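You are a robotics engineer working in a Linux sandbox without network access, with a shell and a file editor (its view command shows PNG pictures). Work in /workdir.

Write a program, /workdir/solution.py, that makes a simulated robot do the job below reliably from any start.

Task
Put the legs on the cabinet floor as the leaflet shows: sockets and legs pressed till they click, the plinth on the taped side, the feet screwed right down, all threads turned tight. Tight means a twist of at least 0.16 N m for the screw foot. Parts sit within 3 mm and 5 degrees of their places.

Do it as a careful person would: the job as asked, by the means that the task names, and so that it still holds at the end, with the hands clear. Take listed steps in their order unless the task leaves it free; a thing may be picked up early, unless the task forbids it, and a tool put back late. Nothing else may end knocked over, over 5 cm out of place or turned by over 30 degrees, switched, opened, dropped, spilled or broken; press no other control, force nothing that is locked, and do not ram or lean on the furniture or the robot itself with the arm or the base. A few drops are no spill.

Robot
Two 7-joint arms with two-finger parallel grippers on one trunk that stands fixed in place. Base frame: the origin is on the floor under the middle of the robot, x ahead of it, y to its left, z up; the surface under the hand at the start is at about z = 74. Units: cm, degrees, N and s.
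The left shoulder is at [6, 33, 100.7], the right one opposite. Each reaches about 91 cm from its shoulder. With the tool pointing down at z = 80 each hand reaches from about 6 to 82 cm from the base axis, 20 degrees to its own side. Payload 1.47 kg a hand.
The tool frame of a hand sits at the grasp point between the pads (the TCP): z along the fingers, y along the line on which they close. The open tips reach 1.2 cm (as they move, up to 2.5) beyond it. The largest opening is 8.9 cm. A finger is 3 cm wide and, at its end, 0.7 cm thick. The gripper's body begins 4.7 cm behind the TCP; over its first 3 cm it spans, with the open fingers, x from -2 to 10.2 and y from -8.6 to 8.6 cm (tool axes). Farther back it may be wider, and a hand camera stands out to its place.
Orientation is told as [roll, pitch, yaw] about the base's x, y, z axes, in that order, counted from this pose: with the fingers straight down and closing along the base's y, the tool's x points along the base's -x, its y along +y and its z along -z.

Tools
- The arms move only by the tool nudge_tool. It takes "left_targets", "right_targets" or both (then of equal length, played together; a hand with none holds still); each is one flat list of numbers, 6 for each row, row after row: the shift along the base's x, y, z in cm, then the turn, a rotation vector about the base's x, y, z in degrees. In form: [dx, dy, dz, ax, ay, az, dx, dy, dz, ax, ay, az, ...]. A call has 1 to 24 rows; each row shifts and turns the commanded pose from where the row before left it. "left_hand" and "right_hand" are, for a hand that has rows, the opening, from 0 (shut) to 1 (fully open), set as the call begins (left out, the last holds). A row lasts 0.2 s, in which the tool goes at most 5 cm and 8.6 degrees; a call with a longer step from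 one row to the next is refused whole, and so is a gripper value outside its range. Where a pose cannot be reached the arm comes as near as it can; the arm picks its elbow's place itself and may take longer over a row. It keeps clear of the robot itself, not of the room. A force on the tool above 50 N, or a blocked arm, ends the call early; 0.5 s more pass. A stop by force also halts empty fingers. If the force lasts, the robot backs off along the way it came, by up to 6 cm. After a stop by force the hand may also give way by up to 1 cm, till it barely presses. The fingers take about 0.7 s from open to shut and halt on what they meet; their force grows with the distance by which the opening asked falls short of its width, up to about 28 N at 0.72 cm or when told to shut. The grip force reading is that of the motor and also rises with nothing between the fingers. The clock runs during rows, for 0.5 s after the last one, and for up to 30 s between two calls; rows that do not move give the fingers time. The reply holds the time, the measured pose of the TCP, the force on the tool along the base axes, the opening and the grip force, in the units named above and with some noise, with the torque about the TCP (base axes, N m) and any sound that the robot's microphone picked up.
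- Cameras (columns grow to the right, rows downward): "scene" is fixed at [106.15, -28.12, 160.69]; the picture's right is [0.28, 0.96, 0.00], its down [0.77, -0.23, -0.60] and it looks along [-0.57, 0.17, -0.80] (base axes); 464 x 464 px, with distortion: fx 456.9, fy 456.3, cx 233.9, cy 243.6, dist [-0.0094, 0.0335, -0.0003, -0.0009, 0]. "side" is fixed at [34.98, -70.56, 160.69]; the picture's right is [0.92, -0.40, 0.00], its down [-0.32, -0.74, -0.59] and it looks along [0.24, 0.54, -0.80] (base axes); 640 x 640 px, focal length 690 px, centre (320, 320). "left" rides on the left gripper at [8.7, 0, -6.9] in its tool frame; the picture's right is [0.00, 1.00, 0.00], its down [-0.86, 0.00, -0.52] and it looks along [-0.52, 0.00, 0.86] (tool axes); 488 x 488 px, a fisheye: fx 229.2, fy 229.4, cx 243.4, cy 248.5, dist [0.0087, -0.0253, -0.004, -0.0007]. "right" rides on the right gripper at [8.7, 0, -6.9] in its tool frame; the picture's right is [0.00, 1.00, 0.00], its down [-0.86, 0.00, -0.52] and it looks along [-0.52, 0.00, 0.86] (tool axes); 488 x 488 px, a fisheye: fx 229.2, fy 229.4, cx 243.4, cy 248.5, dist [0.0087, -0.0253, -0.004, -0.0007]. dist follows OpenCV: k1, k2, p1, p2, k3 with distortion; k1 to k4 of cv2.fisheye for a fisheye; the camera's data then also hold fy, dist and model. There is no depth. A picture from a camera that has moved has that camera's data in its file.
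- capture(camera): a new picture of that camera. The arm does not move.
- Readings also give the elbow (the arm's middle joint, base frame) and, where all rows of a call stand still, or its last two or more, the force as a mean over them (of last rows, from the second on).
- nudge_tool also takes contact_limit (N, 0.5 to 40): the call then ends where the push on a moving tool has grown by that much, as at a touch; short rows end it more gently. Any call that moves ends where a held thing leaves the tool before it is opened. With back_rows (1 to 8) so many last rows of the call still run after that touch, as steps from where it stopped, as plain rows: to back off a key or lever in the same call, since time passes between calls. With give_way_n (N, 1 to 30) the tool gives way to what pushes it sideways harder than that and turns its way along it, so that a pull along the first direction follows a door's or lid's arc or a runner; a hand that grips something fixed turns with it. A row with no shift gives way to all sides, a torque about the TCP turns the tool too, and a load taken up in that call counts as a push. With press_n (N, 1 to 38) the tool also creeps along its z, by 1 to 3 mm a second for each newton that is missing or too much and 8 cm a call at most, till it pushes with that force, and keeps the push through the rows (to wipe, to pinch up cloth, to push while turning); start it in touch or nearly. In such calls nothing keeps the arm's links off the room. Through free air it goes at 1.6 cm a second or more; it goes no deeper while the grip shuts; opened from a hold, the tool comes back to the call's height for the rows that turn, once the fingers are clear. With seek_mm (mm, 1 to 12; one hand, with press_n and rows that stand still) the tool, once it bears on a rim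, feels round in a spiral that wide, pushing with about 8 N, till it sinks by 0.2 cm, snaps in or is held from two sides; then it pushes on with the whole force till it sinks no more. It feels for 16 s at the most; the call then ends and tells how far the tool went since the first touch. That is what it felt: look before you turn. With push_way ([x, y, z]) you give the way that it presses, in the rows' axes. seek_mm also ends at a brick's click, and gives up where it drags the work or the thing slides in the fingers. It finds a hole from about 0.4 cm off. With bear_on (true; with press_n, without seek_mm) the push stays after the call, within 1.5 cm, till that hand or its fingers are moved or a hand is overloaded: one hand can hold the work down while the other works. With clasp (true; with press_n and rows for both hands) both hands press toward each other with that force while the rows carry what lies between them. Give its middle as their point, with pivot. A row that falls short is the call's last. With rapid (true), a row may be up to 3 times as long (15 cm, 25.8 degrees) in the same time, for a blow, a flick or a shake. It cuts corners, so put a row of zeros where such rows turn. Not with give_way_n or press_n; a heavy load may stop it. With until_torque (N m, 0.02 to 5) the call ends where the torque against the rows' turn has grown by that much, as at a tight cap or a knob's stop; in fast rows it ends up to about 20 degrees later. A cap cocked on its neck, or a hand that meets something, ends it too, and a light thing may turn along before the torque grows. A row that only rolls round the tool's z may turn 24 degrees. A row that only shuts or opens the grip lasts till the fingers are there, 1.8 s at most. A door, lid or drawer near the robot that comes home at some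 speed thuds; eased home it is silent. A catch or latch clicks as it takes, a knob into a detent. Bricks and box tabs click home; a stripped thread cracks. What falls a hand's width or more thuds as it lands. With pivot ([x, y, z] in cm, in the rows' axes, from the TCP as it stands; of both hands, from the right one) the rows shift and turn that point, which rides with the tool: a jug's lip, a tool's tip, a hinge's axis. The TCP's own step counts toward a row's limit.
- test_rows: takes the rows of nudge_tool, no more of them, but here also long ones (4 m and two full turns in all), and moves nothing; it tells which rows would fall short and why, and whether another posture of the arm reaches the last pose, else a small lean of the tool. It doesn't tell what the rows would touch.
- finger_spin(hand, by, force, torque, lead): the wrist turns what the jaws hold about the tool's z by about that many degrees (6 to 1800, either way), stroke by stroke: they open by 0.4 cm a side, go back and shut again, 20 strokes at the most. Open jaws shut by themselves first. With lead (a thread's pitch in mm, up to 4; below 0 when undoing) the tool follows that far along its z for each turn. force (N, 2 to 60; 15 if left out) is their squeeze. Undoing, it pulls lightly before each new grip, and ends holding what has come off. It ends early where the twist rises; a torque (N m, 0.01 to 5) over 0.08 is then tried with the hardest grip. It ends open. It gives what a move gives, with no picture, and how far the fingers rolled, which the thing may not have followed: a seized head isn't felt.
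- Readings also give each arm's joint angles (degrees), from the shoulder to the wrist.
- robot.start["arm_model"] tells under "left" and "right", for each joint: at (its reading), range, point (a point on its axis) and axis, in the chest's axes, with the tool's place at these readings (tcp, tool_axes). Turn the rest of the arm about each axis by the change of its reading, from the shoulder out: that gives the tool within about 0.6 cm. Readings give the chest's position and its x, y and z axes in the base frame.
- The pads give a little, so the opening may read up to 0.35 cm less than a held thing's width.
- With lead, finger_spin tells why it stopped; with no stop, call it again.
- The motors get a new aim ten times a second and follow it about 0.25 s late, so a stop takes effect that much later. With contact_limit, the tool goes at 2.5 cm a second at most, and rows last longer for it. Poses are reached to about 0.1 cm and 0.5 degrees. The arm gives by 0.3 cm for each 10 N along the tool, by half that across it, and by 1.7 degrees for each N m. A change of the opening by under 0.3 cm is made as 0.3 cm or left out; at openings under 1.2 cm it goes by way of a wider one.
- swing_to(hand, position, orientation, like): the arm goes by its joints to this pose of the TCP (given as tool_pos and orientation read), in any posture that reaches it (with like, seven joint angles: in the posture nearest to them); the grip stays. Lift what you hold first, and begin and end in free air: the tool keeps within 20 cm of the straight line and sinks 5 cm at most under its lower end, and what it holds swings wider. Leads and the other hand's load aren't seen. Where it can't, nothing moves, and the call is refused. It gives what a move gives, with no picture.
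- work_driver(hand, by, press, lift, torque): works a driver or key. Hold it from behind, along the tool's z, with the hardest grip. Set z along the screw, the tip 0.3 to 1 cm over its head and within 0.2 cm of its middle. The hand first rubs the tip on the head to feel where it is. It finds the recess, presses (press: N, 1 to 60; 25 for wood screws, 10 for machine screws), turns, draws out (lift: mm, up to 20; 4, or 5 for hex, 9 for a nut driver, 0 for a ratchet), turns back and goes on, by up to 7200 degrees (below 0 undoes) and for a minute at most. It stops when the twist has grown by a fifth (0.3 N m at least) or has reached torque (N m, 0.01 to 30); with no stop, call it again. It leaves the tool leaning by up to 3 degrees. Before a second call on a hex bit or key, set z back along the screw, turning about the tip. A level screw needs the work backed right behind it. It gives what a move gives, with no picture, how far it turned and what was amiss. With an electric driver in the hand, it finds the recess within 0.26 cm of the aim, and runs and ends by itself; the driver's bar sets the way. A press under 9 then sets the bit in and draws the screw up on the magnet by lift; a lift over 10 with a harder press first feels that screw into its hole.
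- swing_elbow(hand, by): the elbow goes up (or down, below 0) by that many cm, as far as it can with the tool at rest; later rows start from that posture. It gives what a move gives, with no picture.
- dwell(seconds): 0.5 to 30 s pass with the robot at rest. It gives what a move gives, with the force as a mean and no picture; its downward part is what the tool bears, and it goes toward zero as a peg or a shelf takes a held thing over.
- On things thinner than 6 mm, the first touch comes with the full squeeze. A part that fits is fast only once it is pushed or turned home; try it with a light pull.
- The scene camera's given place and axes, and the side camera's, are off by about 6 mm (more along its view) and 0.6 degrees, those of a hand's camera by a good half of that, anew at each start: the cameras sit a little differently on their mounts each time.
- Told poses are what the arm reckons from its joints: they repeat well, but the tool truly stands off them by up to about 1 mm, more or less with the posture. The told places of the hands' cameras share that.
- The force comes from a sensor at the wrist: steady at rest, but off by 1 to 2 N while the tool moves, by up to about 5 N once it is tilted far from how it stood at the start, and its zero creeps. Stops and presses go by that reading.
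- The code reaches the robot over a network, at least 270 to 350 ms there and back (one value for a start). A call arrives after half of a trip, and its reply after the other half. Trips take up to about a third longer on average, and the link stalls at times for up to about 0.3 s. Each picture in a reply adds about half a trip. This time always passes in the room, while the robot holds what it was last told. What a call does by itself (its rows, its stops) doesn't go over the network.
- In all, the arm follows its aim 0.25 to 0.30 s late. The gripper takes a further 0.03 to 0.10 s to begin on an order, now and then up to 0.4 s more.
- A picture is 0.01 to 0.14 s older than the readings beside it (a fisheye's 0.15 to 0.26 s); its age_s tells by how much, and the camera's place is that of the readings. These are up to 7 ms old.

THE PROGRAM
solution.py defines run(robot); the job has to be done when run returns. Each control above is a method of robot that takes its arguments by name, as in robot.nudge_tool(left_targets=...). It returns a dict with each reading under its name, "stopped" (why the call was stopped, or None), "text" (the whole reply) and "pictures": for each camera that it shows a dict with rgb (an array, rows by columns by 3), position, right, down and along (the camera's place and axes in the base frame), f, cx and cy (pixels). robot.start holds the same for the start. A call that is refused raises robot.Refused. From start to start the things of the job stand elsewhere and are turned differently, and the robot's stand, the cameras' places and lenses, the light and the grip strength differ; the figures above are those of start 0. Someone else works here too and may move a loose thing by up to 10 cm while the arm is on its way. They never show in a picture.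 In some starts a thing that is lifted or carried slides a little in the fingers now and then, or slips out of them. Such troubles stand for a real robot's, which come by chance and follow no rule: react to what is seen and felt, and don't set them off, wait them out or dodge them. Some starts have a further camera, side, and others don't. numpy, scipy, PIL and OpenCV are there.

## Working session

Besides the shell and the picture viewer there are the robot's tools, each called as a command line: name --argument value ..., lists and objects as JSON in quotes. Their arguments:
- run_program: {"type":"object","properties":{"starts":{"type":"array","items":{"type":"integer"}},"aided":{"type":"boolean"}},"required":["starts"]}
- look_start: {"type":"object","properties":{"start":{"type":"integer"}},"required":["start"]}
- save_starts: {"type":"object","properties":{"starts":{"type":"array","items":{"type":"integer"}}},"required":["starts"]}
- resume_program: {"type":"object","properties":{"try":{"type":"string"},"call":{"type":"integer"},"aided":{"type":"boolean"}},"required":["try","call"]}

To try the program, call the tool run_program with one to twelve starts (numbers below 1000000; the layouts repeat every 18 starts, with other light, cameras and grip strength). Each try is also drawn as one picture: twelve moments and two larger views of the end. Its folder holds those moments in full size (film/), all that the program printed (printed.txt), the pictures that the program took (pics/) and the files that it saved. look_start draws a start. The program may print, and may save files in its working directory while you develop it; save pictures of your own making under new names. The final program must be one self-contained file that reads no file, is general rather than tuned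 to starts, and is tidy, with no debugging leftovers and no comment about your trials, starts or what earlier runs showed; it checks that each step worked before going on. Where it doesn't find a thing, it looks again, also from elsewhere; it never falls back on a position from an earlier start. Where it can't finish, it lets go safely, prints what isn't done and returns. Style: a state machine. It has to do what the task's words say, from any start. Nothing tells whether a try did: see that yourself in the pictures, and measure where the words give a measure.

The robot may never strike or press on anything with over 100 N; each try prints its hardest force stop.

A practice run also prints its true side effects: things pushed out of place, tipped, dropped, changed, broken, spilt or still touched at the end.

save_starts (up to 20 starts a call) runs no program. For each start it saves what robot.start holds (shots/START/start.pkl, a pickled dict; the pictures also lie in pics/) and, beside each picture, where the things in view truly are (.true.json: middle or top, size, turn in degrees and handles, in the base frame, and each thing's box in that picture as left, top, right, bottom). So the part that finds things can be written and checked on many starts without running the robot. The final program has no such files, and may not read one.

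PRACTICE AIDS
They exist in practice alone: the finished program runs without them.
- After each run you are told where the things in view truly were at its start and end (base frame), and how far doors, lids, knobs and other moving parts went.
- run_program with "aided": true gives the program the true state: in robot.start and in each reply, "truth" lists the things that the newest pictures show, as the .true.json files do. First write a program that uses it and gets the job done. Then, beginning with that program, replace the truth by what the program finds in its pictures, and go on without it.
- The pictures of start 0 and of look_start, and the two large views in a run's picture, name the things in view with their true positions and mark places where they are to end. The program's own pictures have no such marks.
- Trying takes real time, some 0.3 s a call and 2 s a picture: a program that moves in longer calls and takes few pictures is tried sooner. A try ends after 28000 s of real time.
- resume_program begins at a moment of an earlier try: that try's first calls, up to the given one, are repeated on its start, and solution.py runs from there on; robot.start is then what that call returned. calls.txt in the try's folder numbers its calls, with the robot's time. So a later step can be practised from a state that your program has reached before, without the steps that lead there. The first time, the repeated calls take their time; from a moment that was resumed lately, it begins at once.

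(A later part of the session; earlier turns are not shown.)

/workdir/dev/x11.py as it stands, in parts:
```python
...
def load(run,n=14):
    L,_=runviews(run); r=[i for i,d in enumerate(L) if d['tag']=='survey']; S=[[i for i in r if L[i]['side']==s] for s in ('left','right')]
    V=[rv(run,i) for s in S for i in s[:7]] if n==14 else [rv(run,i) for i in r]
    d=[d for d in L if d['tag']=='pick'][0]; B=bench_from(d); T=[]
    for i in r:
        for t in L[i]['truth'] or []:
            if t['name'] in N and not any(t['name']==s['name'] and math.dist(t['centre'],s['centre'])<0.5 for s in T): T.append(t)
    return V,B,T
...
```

run_program --starts '[124,125,126,127,128,129,130,133,135,137,140,141]'

```text
start 124: the program ran to its end; ended at 1491 s after 657 calls; force stops 1, the hardest at 50 N; side effects: none; picture: runs/022_start124/film.png
truly, at the start (base frame, cm): cabinet floor panel middle [60.0, -18.6, 74.9], turned -88.0 degrees; plinth board middle [62.2, -52.4, 79.8], turned 6.0 degrees; leg socket middle [50.4, 14.3, 77.2], turned -90.0 degrees; cabinet leg middle [50.4, 3.5, 79.3], turned -90.0 degrees; screw foot middle [50.2, -43.8, 76.3], turned -84.0 degrees; leg socket middle [57.8, 14.3, 77.2], turned -90.0 degrees; cabinet leg middle [57.8, 3.5, 79.3], turned -90.0 degrees; screw foot middle [57.6, -43.1, 76.3], turned -84.0 degrees; leg socket middle [65.2, 14.3, 77.2], turned -90.0 degrees; cabinet leg middle [65.2, 3.5, 79.3], turned -90.0 degrees; screw foot middle [64.9, -42.4, 76.3], turned -84.0 degrees; leg socket middle [72.6, 14.3, 77.2], turned -90.0 degrees; cabinet leg middle [80.1, 5.7, 75.4], turned -5.0 degrees; screw foot middle [72.3, -41.6, 76.3], turned -84.0 degrees; leg board middle [61.5, 9.5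, 75.2], turned -90.0 degrees
truly, at the end (base frame, cm): cabinet floor panel middle [59.9, -19.6, 74.9], turned -89.0 degrees; plinth board middle [50.8, -19.7, 79.2], turned -89.0 degrees; leg socket middle [52.5, -29.2, 76.7], turned -89.0 degrees; cabinet leg middle [68.3, -10.1, 80.1], turned -109.0 degrees; screw foot middle [52.5, -29.2, 83.9], turned -74.0 degrees; leg socket middle [68.5, -29.0, 76.7], turned -89.0 degrees; cabinet leg middle [68.5, -29.0, 80.1], turned -129.0 degrees; screw foot middle [52.3, -10.3, 83.9], turned -44.0 degrees; leg socket middle [52.3, -10.3, 76.7], turned -89.0 degrees; cabinet leg middle [52.3, -10.3, 80.1], turned -99.0 degrees; screw foot middle [68.3, -10.1, 83.9], turned -56.0 degrees; leg socket middle [68.3, -10.1, 76.6], turned -89.0 degrees; cabinet leg middle [52.5, -29.2, 80.1], turned 62.0 degrees; screw foot middle [68.5, -29.0, 83.9], turned -89.0 degrees; foot board middle [61.9, -48.9, 76.1], turned -84.0 degrees
The job is done.

start 125: the program ran to its end; ended at 1593 s after 685 calls; force stops 0; side effects: none; picture: runs/022_start125/film.png
truly, at the start (base frame, cm): cabinet floor panel middle [56.6, -13.5, 74.9], turned -8.0 degrees; plinth board middle [56.5, -46.1, 79.8], turned 0.0 degrees; leg socket middle [45.4, 19.3, 77.2], turned -90.0 degrees; cabinet leg middle [45.4, 8.5, 79.3], turned -90.0 degrees; screw foot middle [39.4, -36.4, 75.6], turned 23.0 degrees; leg socket middle [52.8, 19.3, 77.2], turned -90.0 degrees; cabinet leg middle [52.8, 8.5, 79.3], turned -90.0 degrees; screw foot middle [52.8, -36.3, 76.3], turned -90.0 degrees; leg socket middle [60.2, 19.3, 77.2], turned -90.0 degrees; cabinet leg middle [60.2, 8.5, 79.3], turned -90.0 degrees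; screw foot middle [60.2, -36.3, 76.3], turned -90.0 degrees; leg socket middle [67.6, 19.3, 77.2], turned -90.0 degrees; cabinet leg middle [74.0, 10.3, 75.4], turned 1.0 degrees; screw foot middle [67.6, -36.3, 76.3], turned -90.0 degrees; leg board middle [56.5, 14.5, 75.2], turned -90.0 degrees; foot board middle [56.5, -42.5, 76.1], turned -90.0 degrees
truly, at the end (base frame, cm): cabinet floor panel middle [55.2, -14.9, 74.9], turned -6.0 degrees; plinth board middle [54.3, -24.1, 79.2], turned -6.0 degrees; leg socket middle [63.9, -23.4, 76.6], turned 174.0 degrees; cabinet leg middle [63.9, -23.4, 80.1], turned -116.0 degrees; screw foot middle [63.9, -23.4, 83.9], turned 113.0 degrees; leg socket middle [65.6, -7.5, 76.7], turned -6.0 degrees; cabinet leg middle [65.6, -7.5, 80.1], turned -106.0 degrees; screw foot middle [45.0, -21.4, 83.9], turned -116.0 degrees; leg socket middle [46.7, -5.5, 76.6], turned 174.0 degrees; cabinet leg middle [46.7, -5.5, 80.1], turned -116.0 degrees; screw foot middle [46.7, -5.5, 83.9], turned 4.0 degrees; leg socket middle [45.0, -21.4, 76.7], turned 174.0 degrees; cabinet leg middle [45.0, -21.4, 80.1], turned -16.0 degrees; screw foot middle [65.6, -7.5, 83.9], turned -26.0 degrees; foot board middle [56.5, -42.5, 76.1], turned -90.0 degrees; leg board middle [56.5, 14.5, 75.2], turned -90.0 degrees
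The job is done.

start 126: the program ran to its end; ended at 1567 s after 668 calls; force stops 0; side effects: none; picture: runs/022_start126/film.png
truly, at the start (base frame, cm): cabinet floor panel middle [55.1, -15.5, 74.9], turned 86.0 degrees; plinth board middle [56.5, -46.1, 79.8], turned 0.0 degrees; leg socket middle [45.4, 19.3, 77.2], turned -90.0 degrees; cabinet leg middle [45.4, 8.5, 79.3], turned -90.0 degrees; screw foot middle [45.4, -36.3, 76.3], turned -90.0 degrees; leg socket middle [52.8, 19.3, 77.2], turned -90.0 degrees; cabinet leg middle [52.8, 8.5, 79.3], turned -90.0 degrees; screw foot middle [52.8, -36.3, 76.3], turned -90.0 degrees; leg socket middle [60.2, 19.3, 77.2], turned -90.0 degrees; cabinet leg middle [60.2, 8.5, 79.3], turned -90.0 degrees; screw foot middle [60.2, -36.3, 76.3], turned -90.0 degrees; leg socket middle [67.6, 19.3, 77.2], turned -90.0 degrees; cabinet leg middle [75.1, 14.7, 75.4], turned -6.0 degrees; screw foot middle [67.6, -36.3, 76.3], turned -90.0 degrees; leg board middle [56.5, 14.5, 75.2], turned -90.0 degrees; foot board middle [56.5, -42.5, 76.1], turned -90.0 degrees
truly, at the end (base frame, cm): cabinet floor panel middle [55.0, -15.6, 74.9], turned 85.0 degrees; plinth board middle [64.2, -16.4, 79.2], turned 85.0 degrees; leg socket middle [45.7, -24.3, 76.6], turned -95.0 degrees; cabinet leg middle [63.4, -6.9, 80.1], turned -105.0 degrees; screw foot middle [63.4, -6.9, 83.9], turned -65.0 degrees; leg socket middle [61.6, -25.7, 76.6], turned -95.0 degrees; cabinet leg middle [61.6, -25.7, 80.1], turned -125.0 degrees; screw foot middle [47.5, -5.3, 83.9], turned -56.0 degrees; leg socket middle [47.5, -5.4, 76.7], turned -95.0 degrees; cabinet leg middle [47.5, -5.3, 80.1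], turned -115.0 degrees; screw foot middle [61.6, -25.7, 83.9], turned -105.0 degrees; leg socket middle [63.4, -6.9, 76.6], turned -95.0 degrees; cabinet leg middle [45.7, -24.3, 80.1], turned -15.0 degrees; screw foot middle [45.7, -24.3, 83.9], turned -50.0 degrees; foot board middle [56.5, -42.5, 76.1], turned -90.0 degrees; leg board middle [56.5, 14.5, 75.2], turned -90.0 degrees
The job is done.

start 127: the program ran to its end; ended at 1685 s after 681 calls; force stops 0; side effects: none; picture: runs/022_start127/film.png
truly, at the start (base frame, cm): cabinet floor panel middle [64.4, -1.8, 74.9], turned -93.0 degrees; plinth board middle [68.9, -35.4, 79.8], turned -1.0 degrees; leg socket middle [56.9, 32.4, 77.2], turned -95.0 degrees; cabinet leg middle [56.0, 21.6, 79.3], turned -95.0 degrees; screw foot middle [58.0, -25.4, 76.3], turned -91.0 degrees; leg socket middle [64.3, 31.8, 77.2], turned -95.0 degrees; cabinet leg middle [63.4, 21.0, 79.3], turned -95.0 degrees; screw foot middle [65.4, -25.6, 76.3], turned -91.0 degrees; leg socket middle [71.6, 31.1, 77.2], turned -95.0 degrees; cabinet leg middle [70.7, 20.4, 79.3], turned -95.0 degrees; screw foot middle [72.8, -25.7, 76.3], turned -91.0 degrees; leg socket middle [79.0, 30.5, 77.2], turned -95.0 degrees; cabinet leg middle [85.0, 22.0, 75.4], turned 5.0 degrees; screw foot middle [80.2, -25.9, 76.3], turned -91.0 degrees; foot board middle [68.9, -31.9, 76.1], turned -91.0 degrees; leg board middle [67.5, 26.7, 75.2], turned -95.0 degrees
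truly, at the end (base frame, cm): cabinet floor panel middle [63.4, -2.4, 74.9], turned -93.0 degrees; plinth board middle [54.3, -2.0, 79.2], turned -93.0 degrees; leg socket middle [56.4, 7.4, 76.7], turned -93.0 degrees; cabinet leg middle [55.5, -11.6, 80.1], turned -127.0 degrees; screw foot middle [56.4, 7.4, 83.9], turned -64.0 degrees; leg socket middle [55.5, -11.6, 76.7], turned -93.0 degrees; cabinet leg middle [56.4, 7.4, 80.1], turned -107.0 degrees; screw foot middle [71.5, -12.3, 83.9], turned -83.0 degrees; leg socket middle [72.4, 6.7, 76.6], turned -93.0 degrees; cabinet leg middle [72.4, 6.7, 80.1], turned -107.0 degrees; screw foot middle [55.5, -11.6, 83.9], turned -74.0 degrees; leg socket middle [71.5, -12.3, 76.6], turned -93.0 degrees; cabinet leg middle [71.5, -12.3, 80.1], turned 143.0 degrees; screw foot middle [72.4, 6.7, 83.9], turned -74.0 degrees; foot board middle [68.9, -31.9, 76.1], turned -91.0 degrees; leg board middle [67.5, 26.7, 75.2], turned -95.0 degrees
The job is done.

start 128: the program ran to its end; ended at 1484 s after 658 calls; force stops 0; side effects: none; picture: runs/022_start128/film.png
truly, at the start (base frame, cm): cabinet floor panel middle [62.5, -19.0, 74.9], turned -90.0 degrees; plinth board middle [62.6, -51.5, 79.8], turned 11.0 degrees; leg socket middle [50.4, 14.3, 77.2], turned -90.0 degrees; cabinet leg middle [50.4, 3.5, 79.3], turned -90.0 degrees; screw foot middle [49.9, -43.9, 76.3], turned -79.0 degrees; leg socket middle [57.8, 14.3, 77.2], turned -90.0 degrees; cabinet leg middle [57.8, 3.5, 79.3], turned -90.0 degrees; screw foot middle [57.2, -42.6, 76.3], turned -79.0 degrees; leg socket middle [65.2, 14.3, 77.2], turned -90.0 degrees; cabinet leg middle [65.2, 3.5, 79.3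], turned -90.0 degrees; screw foot middle [64.4, -41.2, 76.3], turned -79.0 degrees; leg socket middle [72.6, 14.3, 77.2], turned -90.0 degrees; cabinet leg middle [80.7, -1.2, 75.4], turned -15.0 degrees; screw foot middle [71.7, -39.9, 76.3], turned -79.0 degrees; leg board middle [61.5, 9.5, 75.2], turned -90.0 degrees
truly, at the end (base frame, cm): cabinet floor panel middle [60.8, -18.5, 74.9], turned -92.0 degrees; plinth board middle [51.6, -18.1, 79.2], turned -92.0 degrees; leg socket middle [52.9, -27.6, 76.7], turned -92.0 degrees; cabinet leg middle [69.7, -9.3, 80.1], turned -111.0 degrees; screw foot middle [68.8, -28.3, 83.9], turned -66.0 degrees; leg socket middle [68.8, -28.3, 76.6], turned -92.0 degrees; cabinet leg middle [68.8, -28.3, 80.1], turned -122.0 degrees; screw foot middle [53.7, -8.6, 83.9], turned -42.0 degrees; leg socket middle [69.7, -9.3, 76.6], turned -92.0 degrees; cabinet leg middle [53.7, -8.6, 80.1], turned -103.0 degrees; screw foot middle [69.7, -9.3, 83.9], turned -56.0 degrees; leg socket middle [53.7, -8.7, 76.7], turned -93.0 degrees; cabinet leg middle [52.9, -27.6, 80.1], turned -122.0 degrees; screw foot middle [52.9, -27.6, 83.9], turned -62.0 degrees; foot board middle [61.9, -48.0, 76.1], turned -79.0 degrees
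The job is done.

start 129: the program ran to its end; ended at 1548 s after 672 calls; force stops 0; side effects: none; picture: runs/022_start129/film.png
truly, at the start (base frame, cm): cabinet floor panel middle [62.0, -13.0, 74.9], turned -88.0 degrees; plinth board middle [63.8, -45.8, 79.8], turned 6.0 degrees; leg socket middle [50.4, 19.3, 77.2], turned -90.0 degrees; cabinet leg middle [50.4, 8.5, 79.3], turned -90.0 degrees; screw foot middle [51.7, -37.3, 76.3], turned -84.0 degrees; leg socket middle [57.8, 19.3, 77.2], turned -90.0 degrees; cabinet leg middle [57.8, 8.5, 79.3], turned -90.0 degrees; screw foot middle [59.0, -36.5, 76.3], turned -84.0 degrees; leg socket middle [65.2, 19.3, 77.2], turned -90.0 degrees; cabinet leg middle [65.2, 8.5, 79.3], turned -90.0 degrees; screw foot middle [66.4, -35.7, 76.3], turned -84.0 degrees; leg socket middle [72.6, 19.3, 77.2], turned -90.0 degrees; cabinet leg middle [79.7, 12.1, 75.4], turned 12.0 degrees; screw foot middle [73.8, -34.9, 76.3], turned -84.0 degrees; leg board middle [61.5, 14.5, 75.2], turned -90.0 degrees; foot board middle [63.4, -42.3, 76.1], turned -84.0 degrees
truly, at the end (base frame, cm): cabinet floor panel middle [60.8, -14.1, 74.9], turned -92.0 degrees; plinth board middle [51.6, -13.7, 79.2], turned -92.0 degrees; leg socket middle [53.0, -23.3, 76.6], turned -92.0 degrees; cabinet leg middle [69.0, -23.7, 80.1], turned -121.0 degrees; screw foot middle [53.0, -23.3, 83.9], turned -66.0 degrees; leg socket middle [69.0, -23.7, 76.7], turned -92.0 degrees; cabinet leg middle [69.6, -4.8, 80.1], turned -101.0 degrees; screw foot middle [69.0, -23.7, 83.9], turned -75.0 degrees; leg socket middle [53.6, -4.4, 76.7], turned -92.0 degrees; cabinet leg middle [53.6, -4.4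, 80.1], turned -112.0 degrees; screw foot middle [53.6, -4.4, 83.9], turned -54.0 degrees; leg socket middle [69.6, -4.8, 76.6], turned -92.0 degrees; cabinet leg middle [53.0, -23.3, 80.1], turned 78.0 degrees; screw foot middle [69.6, -4.8, 83.9], turned -55.0 degrees; foot board middle [63.4, -42.3, 76.1], turned -84.0 degrees
The job is done.

start 130: the program ran to its end; ended at 1640 s after 717 calls; force stops 0; side effects: none; picture: runs/022_start130/film.png
truly, at the start (base frame, cm): cabinet floor panel middle [70.1, -13.0, 74.9], turned -88.0 degrees; plinth board middle [66.6, -45.0, 79.8], turned -3.0 degrees; leg socket middle [55.4, 19.3, 77.2], turned -90.0 degrees; cabinet leg middle [55.4, 8.5, 79.3], turned -90.0 degrees; screw foot middle [56.0, -34.8, 76.3], turned -93.0 degrees; leg socket middle [62.8, 19.3, 77.2], turned -90.0 degrees; cabinet leg middle [62.8, 8.5, 79.3], turned -90.0 degrees; screw foot middle [63.4, -35.1, 76.3], turned -93.0 degrees; leg socket middle [70.2, 19.3, 77.2], turned -90.0 degrees; cabinet leg middle [70.2, 8.5, 79.3], turned -90.0 degrees; screw foot middle [70.8, -35.5, 76.3], turned -93.0 degrees; leg socket middle [77.6, 19.3, 77.2], turned -90.0 degrees; cabinet leg middle [87.8, 9.4, 75.4], turned 63.0 degrees; screw foot middle [78.2, -35.8, 76.3], turned -93.0 degrees; leg board middle [66.5, 14.5, 75.2], turned -90.0 degrees
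truly, at the end (base frame, cm): cabinet floor panel middle [67.7, -13.6, 74.9], turned -90.0 degrees; plinth board middle [58.5, -13.6, 79.2], turned -90.0 degrees; leg socket middle [60.3, -23.1, 76.7], turned -90.0 degrees; cabinet leg middle [60.3, -23.1, 80.1], turned -119.0 degrees; screw foot middle [60.2, -4.2, 83.9], turned -13.0 degrees; leg socket middle [76.3, -23.1, 76.7], turned -90.0 degrees; cabinet leg middle [76.3, -23.1, 80.1], turned -120.0 degrees; screw foot middle [76.3, -23.1, 83.9], turned -84.0 degrees; leg socket middle [60.2, -4.2, 76.6], turned -90.0 degrees; cabinet leg middle [60.2, -4.2, 80.1], turned -101.0 degrees; screw foot middle [60.2, -23.1, 83.9], turned -83.0 degrees; leg socket middle [76.2, -4.1, 76.6], turned -90.0 degrees; cabinet leg middle [76.2, -4.1, 80.1], turned -125.0 degrees; screw foot middle [76.2, -4.1, 83.9], turned -73.0 degrees; foot board middle [66.8, -41.5, 76.1], turned -93.0 degrees
The job is done.

start 133: the program ran to its end; ended at 1654 s after 728 calls; force stops 2, the hardest at 52 N; side effects: none; picture: runs/022_start133/film.png
truly, at the start (base frame, cm): cabinet floor panel middle [58.6, -11.9, 74.9], turned -89.0 degrees; plinth board middle [56.5, -45.0, 79.8], turned -5.0 degrees; leg socket middle [45.4, 19.3, 77.2], turned -90.0 degrees; cabinet leg middle [45.4, 8.5, 79.3], turned -90.0 degrees; screw foot middle [46.3, -34.2, 76.3], turned -95.0 degrees; leg socket middle [52.8, 19.3, 77.2], turned -90.0 degrees; cabinet leg middle [52.8, 8.5, 79.3], turned -90.0 degrees; screw foot middle [53.7, -34.9, 76.3], turned -95.0 degrees; leg socket middle [60.2, 19.3, 77.2], turned -90.0 degrees; cabinet leg middle [60.2, 8.5, 79.3], turned -90.0 degrees; screw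 foot middle [61.1, -35.6, 76.3], turned -95.0 degrees; leg socket middle [67.6, 19.3, 77.2], turned -90.0 degrees; cabinet leg middle [76.2, 8.8, 75.4], turned 81.0 degrees; screw foot middle [68.5, -36.3, 76.3], turned -95.0 degrees; leg board middle [56.5, 14.5, 75.2], turned -90.0 degrees; foot board middle [56.8, -41.4, 76.1], turned -95.0 degrees
truly, at the end (base frame, cm): cabinet floor panel middle [58.2, -12.4, 74.9], turned -91.0 degrees; plinth board middle [49.1, -12.2, 79.2], turned -91.0 degrees; leg socket middle [50.6, -21.7, 76.6], turned -91.0 degrees; cabinet leg middle [66.6, -21.9, 80.1], turned -131.0 degrees; screw foot middle [50.6, -21.7, 83.9], turned -46.0 degrees; leg socket middle [66.6, -21.9, 76.7], turned -91.0 degrees; cabinet leg middle [66.8, -3.0, 80.1], turned -100.0 degrees; screw foot middle [50.8, -2.8, 83.9], turned -67.0 degrees; leg socket middle [50.8, -2.8, 76.7], turned -91.0 degrees; cabinet leg middle [50.8, -2.8, 80.1], turned -112.0 degrees; screw foot middle [66.8, -3.0, 83.9], turned -79.0 degrees; leg socket middle [66.8, -3.0, 76.6], turned -91.0 degrees; cabinet leg middle [50.6, -21.7, 80.1], turned 4.0 degrees; screw foot middle [66.6, -21.9, 83.9], turned -86.0 degrees; foot board middle [56.8, -41.4, 76.1], turned -95.0 degrees; leg board middle [56.5, 14.5, 75.2], turned -90.0 degrees
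Setback: the plinth missed its place
The job is done.

start 135: the program ran to its end; ended at 1686 s after 711 calls; force stops 0; side effects: none; picture: runs/022_start135/film.png
truly, at the start (base frame, cm): cabinet floor panel middle [64.9, -9.3, 74.9], turned -174.0 degrees; plinth board middle [64.5, -41.2, 79.8], turned 2.0 degrees; leg socket middle [56.7, 25.0, 77.2], turned -93.0 degrees; cabinet leg middle [56.2, 14.2, 79.3], turned -93.0 degrees; screw foot middle [53.0, -31.9, 76.3], turned -88.0 degrees; leg socket middle [64.1, 24.6, 77.2], turned -93.0 degrees; cabinet leg middle [63.6, 13.8, 79.3], turned -93.0 degrees; screw foot middle [60.4, -31.6, 76.3], turned -88.0 degrees; leg socket middle [71.5, 24.2, 77.2], turned -93.0 degrees; cabinet leg middle [71.0, 13.4, 79.3], turned -93.0 degrees; screw foot middle [67.8, -31.3, 76.3], turned -88.0 degrees; leg socket middle [78.9, 23.8, 77.2], turned -93.0 degrees; cabinet leg middle [86.0, 17.5, 75.4], turned 2.0 degrees; screw foot middle [80.9, -30.0, 75.6], turned -158.0 degrees; leg board middle [67.6, 19.6, 75.2], turned -93.0 degrees; foot board middle [64.3, -37.7, 76.1], turned -88.0 degrees
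truly, at the end (base frame, cm): cabinet floor panel middle [65.1, -10.1, 74.9], turned -175.0 degrees; plinth board middle [64.5, -0.9, 79.2], turned -175.0 degrees; leg socket middle [75.4, -17.8, 76.7], turned -175.0 degrees; cabinet leg middle [75.4, -17.8, 80.1], turned -118.0 degrees; screw foot middle [55.1, -3.4, 83.9], turned -53.0 degrees; leg socket middle [55.1, -3.4, 76.7], turned -175.0 degrees; cabinet leg middle [55.1, -3.4, 80.1], turned -109.0 degrees; screw foot middle [75.4, -17.7, 83.9], turned -73.0 degrees; leg socket middle [74.0, -1.8, 76.6], turned 5.0 degrees; cabinet leg middle [56.4, -19.4, 80.1], turned -119.0 degrees; screw foot middle [56.4, -19.4, 83.9], turned -73.0 degrees; leg socket middle [56.4, -19.4, 76.7], turned -175.0 degrees; cabinet leg middle [74.0, -1.8, 80.1], turned 151.0 degrees; screw foot middle [74.0, -1.8, 83.9], turned -144.0 degrees; foot board middle [64.3, -37.7, 76.1], turned -88.0 degrees
The job is done.

start 137: the program ran to its end; ended at 1537 s after 682 calls; force stops 0; side effects: none; picture: runs/022_start137/film.png
truly, at the start (base frame, cm): cabinet floor panel middle [59.7, -8.3, 74.9], turned -93.0 degrees; plinth board middle [54.6, -39.8, 79.8], turned 2.0 degrees; leg socket middle [47.2, 25.1, 77.2], turned -91.0 degrees; cabinet leg middle [47.0, 14.3, 79.3], turned -91.0 degrees; screw foot middle [43.2, -30.4, 76.3], turned -88.0 degrees; leg socket middle [54.6, 25.0, 77.2], turned -91.0 degrees; cabinet leg middle [54.4, 14.2, 79.3], turned -91.0 degrees; screw foot middle [50.6, -30.1, 76.3], turned -88.0 degrees; leg socket middle [62.0, 24.8, 77.2], turned -91.0 degrees; cabinet leg middle [61.8, 14.0, 79.3], turned -91.0 degrees; screw foot middle [58.0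, -29.9, 76.3], turned -88.0 degrees; leg socket middle [69.4, 24.6, 77.2], turned -91.0 degrees; cabinet leg middle [69.2, 13.8, 79.3], turned -91.0 degrees; screw foot middle [74.1, -39.7, 75.6], turned 7.0 degrees; leg board middle [58.2, 20.1, 75.2], turned -91.0 degrees; foot board middle [54.5, -36.2, 76.1], turned -88.0 degrees
truly, at the end (base frame, cm): cabinet floor panel middle [59.0, -8.6, 74.9], turned -95.0 degrees; plinth board middle [49.8, -7.7, 79.2], turned -95.0 degrees; leg socket middle [66.6, -18.7, 76.7], turned -95.0 degrees; cabinet leg middle [66.6, -18.7, 80.1], turned -111.0 degrees; screw foot middle [52.4, 1.6, 83.9], turned -68.0 degrees; leg socket middle [52.4, 1.6, 76.7], turned -95.0 degrees; cabinet leg middle [52.4, 1.6, 80.1], turned -107.0 degrees; screw foot middle [50.7, -17.3, 83.9], turned -69.0 degrees; leg socket middle [50.7, -17.3, 76.6], turned -95.0 degrees; cabinet leg middle [68.3, 0.1, 80.1], turned -96.0 degrees; screw foot middle [66.6, -18.7, 83.9], turned -69.0 degrees; leg socket middle [68.3, 0.1, 76.6], turned -95.0 degrees; cabinet leg middle [50.7, -17.3, 80.1], turned -117.0 degrees; screw foot middle [68.3, 0.1, 83.9], turned 51.0 degrees; foot board middle [54.5, -36.2, 76.1], turned -88.0 degrees; leg board middle [58.2, 20.1, 75.2], turned -91.0 degrees
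The job is done.

start 140: the program ran to its end; ended at 1640 s after 691 calls; force stops 0; side effects: none; picture: runs/022_start140/film.png
truly, at the start (base frame, cm): cabinet floor panel middle [68.6, -3.9, 74.9], turned -91.0 degrees; plinth board middle [67.0, -36.7, 79.8], turned 9.0 degrees; leg socket middle [55.4, 29.3, 77.2], turned -90.0 degrees; cabinet leg middle [55.4, 18.5, 79.3], turned -90.0 degrees; screw foot middle [54.6, -28.7, 76.3], turned -81.0 degrees; leg socket middle [62.8, 29.3, 77.2], turned -90.0 degrees; cabinet leg middle [62.8, 18.5, 79.3], turned -90.0 degrees; screw foot middle [61.9, -27.6, 76.3], turned -81.0 degrees; leg socket middle [70.2, 29.3, 77.2], turned -90.0 degrees; cabinet leg middle [70.2, 18.5, 79.3], turned -90.0 degrees; screw foot middle [69.2, -26.5, 76.3], turned -81.0 degrees; leg socket middle [77.6, 29.3, 77.2], turned -90.0 degrees; cabinet leg middle [89.1, 19.0, 75.4], turned 76.0 degrees; screw foot middle [76.5, -25.4, 76.3], turned -81.0 degrees; leg board middle [66.5, 24.5, 75.2], turned -90.0 degrees; foot board middle [66.5, -33.2, 76.1], turned -81.0 degrees
truly, at the end (base frame, cm): cabinet floor panel middle [68.5, -3.9, 74.9], turned -91.0 degrees; plinth board middle [59.4, -3.8, 79.2], turned -91.0 degrees; leg socket middle [76.8, -13.6, 76.7], turned -91.0 degrees; cabinet leg middle [76.8, -13.6, 80.2], turned -122.0 degrees; screw foot middle [77.2, 5.4, 83.9], turned -53.0 degrees; leg socket middle [61.2, 5.7, 76.7], turned -91.0 degrees; cabinet leg middle [61.2, 5.7, 80.1], turned -110.0 degrees; screw foot middle [61.2, 5.8, 83.9], turned -53.0 degrees; leg socket middle [60.8, -13.3, 76.7], turned -91.0 degrees; cabinet leg middle [60.8, -13.3, 80.1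], turned -120.0 degrees; screw foot middle [60.8, -13.3, 83.9], turned -73.0 degrees; leg socket middle [77.2, 5.4, 76.6], turned -91.0 degrees; cabinet leg middle [77.2, 5.4, 80.1], turned -122.0 degrees; screw foot middle [76.8, -13.7, 84.0], turned -73.0 degrees; foot board middle [66.5, -33.1, 76.1], turned -82.0 degrees; leg board middle [66.5, 24.6, 75.2], turned -90.0 degrees
Setback: the leg missed its place
The job is done.

start 141: the program ran to its end; ended at 1534 s after 671 calls; force stops 0; side effects: none; picture: runs/022_start141/film.png
truly, at the start (base frame, cm): cabinet floor panel middle [49.2, -18.3, 74.9], turned -101.0 degrees; plinth board middle [51.5, -51.1, 79.8], turned 0.0 degrees; leg socket middle [42.4, 16.0, 77.2], turned -90.0 degrees; cabinet leg middle [42.5, 5.2, 79.3], turned -90.0 degrees; screw foot middle [40.4, -41.3, 76.3], turned -90.0 degrees; leg socket middle [49.8, 16.1, 77.2], turned -90.0 degrees; cabinet leg middle [49.9, 5.3, 79.3], turned -90.0 degrees; screw foot middle [47.8, -41.3, 76.3], turned -90.0 degrees; leg socket middle [57.2, 16.1, 77.2], turned -90.0 degrees; cabinet leg middle [57.3, 5.3, 79.3], turned -90.0 degrees; screw foot middle [55.2, -41.3, 76.3], turned -90.0 degrees; leg socket middle [64.6, 16.2, 77.2], turned -90.0 degrees; cabinet leg middle [71.8, 15.6, 75.4], turned 30.0 degrees; screw foot middle [62.6, -41.3, 76.3], turned -90.0 degrees; leg board middle [53.6, 11.3, 75.2], turned -90.0 degrees; foot board middle [51.5, -47.5, 76.1], turned -90.0 degrees
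truly, at the end (base frame, cm): cabinet floor panel middle [49.1, -18.7, 74.9], turned -102.0 degrees; plinth board middle [40.2, -16.8, 79.2], turned -102.0 degrees; leg socket middle [59.4, -11.1, 76.6], turned -102.0 degrees; cabinet leg middle [43.7, -7.9, 80.1], turned -102.0 degrees; screw foot middle [59.4, -11.1, 83.9], turned -62.0 degrees; leg socket middle [55.5, -29.8, 76.7], turned -102.0 degrees; cabinet leg middle [59.4, -11.1, 80.1], turned -111.0 degrees; screw foot middle [39.8, -26.5, 83.9], turned -72.0 degrees; leg socket middle [43.7, -7.9, 76.7], turned -102.0 degrees; cabinet leg middle [55.5, -29.8, 80.1], turned -121.0 degrees; screw foot middle [55.5, -29.8, 83.9], turned -72.0 degrees; leg socket middle [39.8, -26.5, 76.7], turned -102.0 degrees; cabinet leg middle [39.8, -26.5, 80.1], turned -7.0 degrees; screw foot middle [43.7, -7.9, 83.9], turned -42.0 degrees; foot board middle [51.5, -47.5, 76.1], turned -90.0 degrees
The job is done.
```

```bash
cd /workdir; cmp solution.py runs/022_start140/solution.py && echo same; cp solution.py dev/keep/solution_022.py; cat runs/022_start140/printed.txt; ls runs/022_start140/pics | grep json | tr '\n' ' '; echo; sed -n '95,330p' runs/022_start140/calls.txt | awk '{printf "%s:%s:%s ", $1,$2,substr($4,1,4)}'
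python3 - <<'E'
import json,glob
for f in sorted(glob.glob('/workdir/runs/022_start140/pics/*.json')):
    p=json.load(open(f)); n=int(f.split('/')[-1].split('_')[0])
    if 90<n<400: print(f.split('/')[-1],[round(x,1) for x in p['position']],[round(x,2) for x in p['along']])
E
```

```text
same
Setback: the leg missed its place
The job is done.
000_left.json 000_right.json 000_scene.json 000_side.json 010_left.json 015_left.json 020_left.json 026_left.json 031_left.json 036_left.json 041_left.json 046_left.json 055_right.json 060_right.json 065_right.json 070_right.json 075_right.json 080_right.json 085_right.json 089_right.json 094_right.json 106_right.json 124_left.json 135_left.json 152_left.json 163_left.json 180_left.json 191_left.json 205_left.json 216_left.json 225_left.json 243_right.json 254_right.json 270_left.json 281_left.json 296_left.json 306_left.json 323_right.json 334_right.json 353_left.json 364_left.json 373_left.json 454_right.json 464_right.json 472_right.json 551_right.json 561_right.json 573_left.json 639_right.json 649_right.json 657_right.json 719_right.json 724_right.json 728_right.json 737_left.json 742_left.json 747_left.json 
95:198.8:test 96:203.7:nudg 97:204.9:swin 98:205.3:test 99:209.8:nudg 100:211.2:dwel 101:211.6:capt 102:213.8:nudg 103:217.3:nudg 104:217.8:test 105:220.5:nudg 106:222.4:nudg 107:224.1:nudg 108:224.5:test 109:227.1:nudg 110:228.5:dwel 111:228.8:capt 112:231.1:nudg 113:233.5:nudg 114:241.6:nudg 115:243.1:nudg 116:244.8:nudg 117:246.3:nudg 118:247.8:nudg 119:249.4:nudg 120:251.1:nudg 121:252.6:nudg 122:253.3:test 123:256.7:nudg 124:258.0:dwel 125:258.4:capt 126:260.6:nudg 127:264.1:nudg 128:264.6:test 129:266.4:nudg 130:268.3:nudg 131:269.8:nudg 132:270.2:test 133:274.8:nudg 134:276.1:dwel 135:276.5:capt 136:278.7:nudg 137:281.1:nudg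 138:290.7:nudg 139:292.2:nudg 140:293.8:nudg 141:295.3:nudg 142:296.8:nudg 143:298.3:nudg 144:299.8:nudg 145:301.7:nudg 146:303.2:nudg 147:303.8:test 148:307.8:nudg 149:309.1:dwel 150:309.5:capt 151:311.0:nudg 152:314.5:nudg 153:315.0:test 154:316.9:nudg 155:319.0:nudg 156:320.5:nudg 157:320.9:test 158:324.1:nudg 159:325.5:dwel 160:325.9:capt 161:328.0:nudg 162:330.4:nudg 163:337.0:nudg 164:338.5:nudg 165:340.0:nudg 166:341.5:nudg 167:343.0:nudg 168:345.1:nudg 169:346.7:nudg 170:349.2:test 171:353.1:nudg 172:354.4:dwel 173:354.8:capt 174:357.2:nudg 175:360.8:nudg 176:361.2:test 177:363.1:nudg 178:365.0:nudg 179:367.3:nudg 180:367.7:test 181:373.4:nudg 182:374.8:dwel 183:375.2:capt 184:377.4:nudg 185:380.0:nudg 186:397.5:nudg 187:399.4:nudg 188:400.8:nudg 189:402.1:dwel 190:402.5:capt 191:404.8:nudg 192:407.4:nudg 193:411.0:nudg 194:412.6:nudg 195:414.1:nudg 196:415.6:nudg 197:417.1:nudg 198:418.6:nudg 199:420.3:nudg 200:422.1:nudg 201:423.4:test 202:428.6:nudg 203:430.4:swin 204:430.8:test 205:436.7:nudg 206:438.1:dwel 207:438.4:capt 208:439.9:nudg 209:443.4:nudg 210:443.8:test 211:445.7:nudg 212:447.6:nudg 213:449.3:nudg 214:449.7:test 215:453.8:nudg 216:455.2:dwel 217:455.5:capt 218:457.8:nudg 219:462.1:nudg 220:463.7:nudg 221:465.3:nudg 222:466.8:nudg 223:469.1:nudg 224:470.8:nudg 225:472.3:nudg 226:473.3:test 227:478.0:nudg 228:479.4:swin 229:479.9:test 230:485.0:nudg 231:486.4:dwel 232:486.7:capt 233:488.1:nudg 234:491.7:nudg 235:492.0:test 236:494.0:nudg 237:495.9:nudg 238:497.6:nudg 239:498.0:test 240:501.2:nudg 241:502.6:dwel 242:502.9:capt 243:505.3:nudg 244:507.8:nudg 245:511.6:nudg 246:513.1:nudg 247:514.6:nudg 248:516.1:nudg 249:517.6:nudg 250:519.2:nudg 251:520.9:nudg 252:522.4:nudg 253:523.0:test 254:526.3:nudg 255:527.6:dwel 256:528.0:capt 257:529.4:nudg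 258:533.0:nudg 259:533.4:test 260:535.1:nudg 261:537.0:nudg 262:538.5:nudg 263:538.9:test 264:541.0:nudg 265:542.4:dwel 266:542.7:capt 267:545.1:nudg 268:547.7:nudg 269:551.3:nudg 270:552.8:nudg 271:554.3:nudg 272:555.8:nudg 273:557.3:nudg 274:559.0:nudg 275:560.6:nudg 276:561.2:test 277:565.7:nudg 278:567.0:swin 279:567.4:test 280:571.1:nudg 281:572.4:dwel 282:572.8:capt 283:574.3:nudg 284:577.8:nudg 285:578.2:test 286:580.1:nudg 287:582.0:nudg 288:583.8:nudg 289:584.2:test 290:587.9:nudg 291:589.3:dwel 292:589.7:capt 293:592.1:nudg 294:593.4:nudg 295:598.7:nudg 296:602.6:nudg 297:604.1:nudg 298:605.6:nudg 299:607.1:nudg 300:609.1:nudg 301:610.6:nudg 302:614.0:test 303:619.7:nudg 304:621.2:nudg 305:622.9:swin 306:623.4:test 307:629.2:nudg 308:630.9:nudg 309:632.2:dwel 310:632.6:capt 311:634.8:nudg 312:639.1:nudg 313:639.5:test 314:641.4:nudg 315:643.4:nudg 316:645.1:nudg 317:645.4:test 318:649.4:nudg 319:650.7:dwel 320:651.1:capt 321:653.5:nudg 322:655.9:nudg 323:673.4:nudg 324:675.6:nudg 325:677.1:nudg 326:677.8:test 327:681.3:nudg 328:682.7:dwel 329:683.0:capt 330:685.0:nudg 094_right.json [55.3, 33.0, 97.8] [0.0, -0.02, -1.0]
106_right.json [77.2, -10.2, 94.5] [-0.0, -0.02, -1.0]
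124_left.json [83.3, 29.5, 97.0] [-0.2, 0.0, -0.98]
135_left.json [82.9, 5.2, 93.7] [-0.2, 0.0, -0.98]
152_left.json [77.5, 29.4, 95.8] [-0.36, 0.0, -0.93]
163_left.json [68.3, -13.3, 92.5] [-0.36, 0.0, -0.93]
180_left.json [71.6, 29.5, 94.4] [-0.52, -0.0, -0.86]
191_left.json [70.2, 6.1, 90.8] [-0.52, -0.0, -0.86]
205_left.json [88.5, 19.2, 98.4] [0.15, -0.04, -0.99]
216_left.json [66.7, -0.3, 85.9] [0.86, 0.49, -0.16]
225_left.json [65.3, -0.9, 85.2] [0.86, 0.49, -0.15]
243_right.json [60.0, 23.9, 95.9] [-0.23, -0.28, -0.93]
254_right.json [83.1, -11.4, 96.8] [-0.34, -0.12, -0.93]
270_left.json [77.5, 17.3, 96.1] [-0.36, 0.06, -0.93]
281_left.json [66.3, -18.0, 96.9] [-0.27, 0.23, -0.94]
296_left.json [71.4, 16.9, 94.4] [-0.51, 0.09, -0.86]
306_left.json [69.1, 1.4, 95.1] [-0.45, 0.26, -0.86]
323_right.json [76.1, -38.4, 94.5] [-0.51, -0.08, -0.85]
334_right.json [56.8, -12.4, 95.2] [0.01, 0.52, -0.86]
353_left.json [57.7, -32.2, 97.6] [-0.07, 0.08, -0.99]
364_left.json [81.6, 3.6, 103.2] [-0.1, 0.04, -0.99]
373_left.json [79.2, 7.1, 102.3] [0.04, 0.03, -1.0]
```

```bash
cd /workdir; python3 - <<'E'
import numpy as np,cv2,glob
D={124:(59.9,-19.6,-89,50.8,-19.7,-89,52.5,-29.2,52.3,-10.3,68.3,-10.1,68.5,-29.0),
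125:(55.2,-14.9,-6,54.3,-24.1,-6,63.9,-23.4,45.0,-21.4,46.7,-5.5,65.6,-7.5),
126:(55.0,-15.6,85,64.2,-16.4,85,63.4,-6.9,47.5,-5.3,61.6,-25.7,45.7,-24.3),
127:(63.4,-2.4,-93,54.3,-2.0,-93,56.4,7.4,71.5,-12.3,55.5,-11.6,72.4,6.7),
128:(60.8,-18.5,-92,51.6,-18.1,-92,68.8,-28.3,53.7,-8.6,69.7,-9.3,52.9,-27.6),
129:(60.8,-14.1,-92,51.6,-13.7,-92,53.0,-23.3,69.0,-23.7,53.6,-4.4,69.6,-4.8),
130:(67.7,-13.6,-90,58.5,-13.6,-90,60.2,-4.2,76.3,-23.1,60.2,-23.1,76.2,-4.1),
133:(58.2,-12.4,-91,49.1,-12.2,-91,50.6,-21.7,50.8,-2.8,66.8,-3.0,66.6,-21.9),
135:(65.1,-10.1,-175,64.5,-0.9,-175,55.1,-3.4,75.4,-17.7,56.4,-19.4,74.0,-1.8),
137:(59.0,-8.6,-95,49.8,-7.7,-95,52.4,1.6,50.7,-17.3,66.6,-18.7,68.3,0.1),
140:(68.5,-3.9,-91,59.4,-3.8,-91,77.2,5.4,61.2,5.8,60.8,-13.3,76.8,-13.7),
141:(49.1,-18.7,-102,40.2,-16.8,-102,59.4,-11.1,39.8,-26.5,55.5,-29.8,43.7,-7.9)}
S=np.array([(-9.5,-7.5),(9.5,-7.5),(-9.5,8.5),(9.5,8.5)]); ims=[]
for s,d in D.items():
    a=np.radians(d[2]); R=np.array([[np.cos(a),-np.sin(a)],[np.sin(a),np.cos(a)]])
    loc=lambda p:(np.array(p).reshape(-1,2)-d[:2])@R
    print(s,'plinth off mm %.1f turn %d'%(10*np.linalg.norm(loc(d[3:5])-(0,-9.15)),d[5]-d[2]),'feet off mm',np.round(10*np.linalg.norm(loc(d[6:])[:,None]-S,axis=2).min(0),1))
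    f=sorted(glob.glob(f'runs/022_start{s}/pics/*.png'),key=lambda f:int(f.split('/')[-1].split('_')[0]))[-1]
    im=cv2.resize(cv2.imread(f),(340,340),interpolation=cv2.INTER_AREA); cv2.putText(im,str(s),(5,22),0,0.7,(0,255,255),2); ims.append(im)
cv2.imwrite('dev/v/ends.png',np.vstack([np.hstack(ims[i:i+4]) for i in (0,4,8)]))
E
```

```text
124 plinth off mm 0.8 turn 0 feet off mm [0.9 0.7 1.6 0.8]
125 plinth off mm 1.1 turn 0 feet off mm [0.5 0.6 0.8 0.9]
126 plinth off mm 0.8 turn 0 feet off mm [0.5 1.5 0.2 1.7]
127 plinth off mm 0.9 turn 0 feet off mm [0.8 1.4 0.6 1.1]
128 plinth off mm 1.0 turn 0 feet off mm [1.6 1.5 0.7 1.6]
129 plinth off mm 1.0 turn 0 feet off mm [0.7 0.4 1.1 1.9]
130 plinth off mm 0.5 turn 0 feet off mm [1. 0. 0. 1.]
133 plinth off mm 0.6 turn 0 feet off mm [0.7 0.9 0.8 1.6]
135 plinth off mm 2.1 turn 0 feet off mm [0.9 1.3 1.  0.2]
137 plinth off mm 1.3 turn 0 feet off mm [0.9 1.1 0.2 1.1]
140 plinth off mm 0.8 turn 0 feet off mm [0.8 0.5 0.6 1.6]
141 plinth off mm 0.5 turn 0 feet off mm [0.6 0.7 0.8 0.7]
```

View /workdir/dev/v/ends.png

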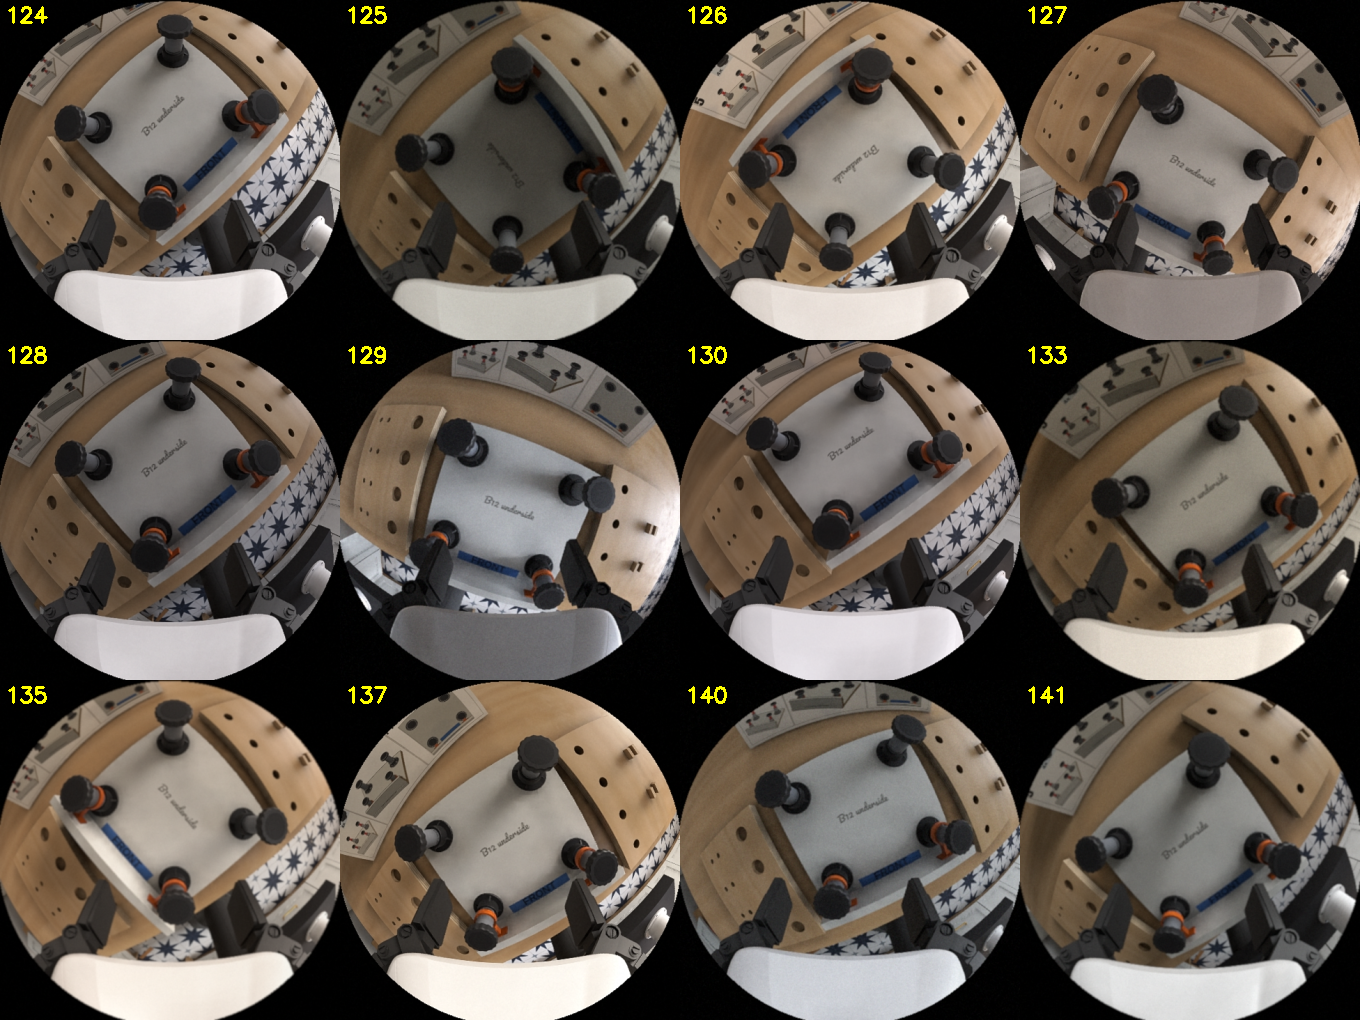

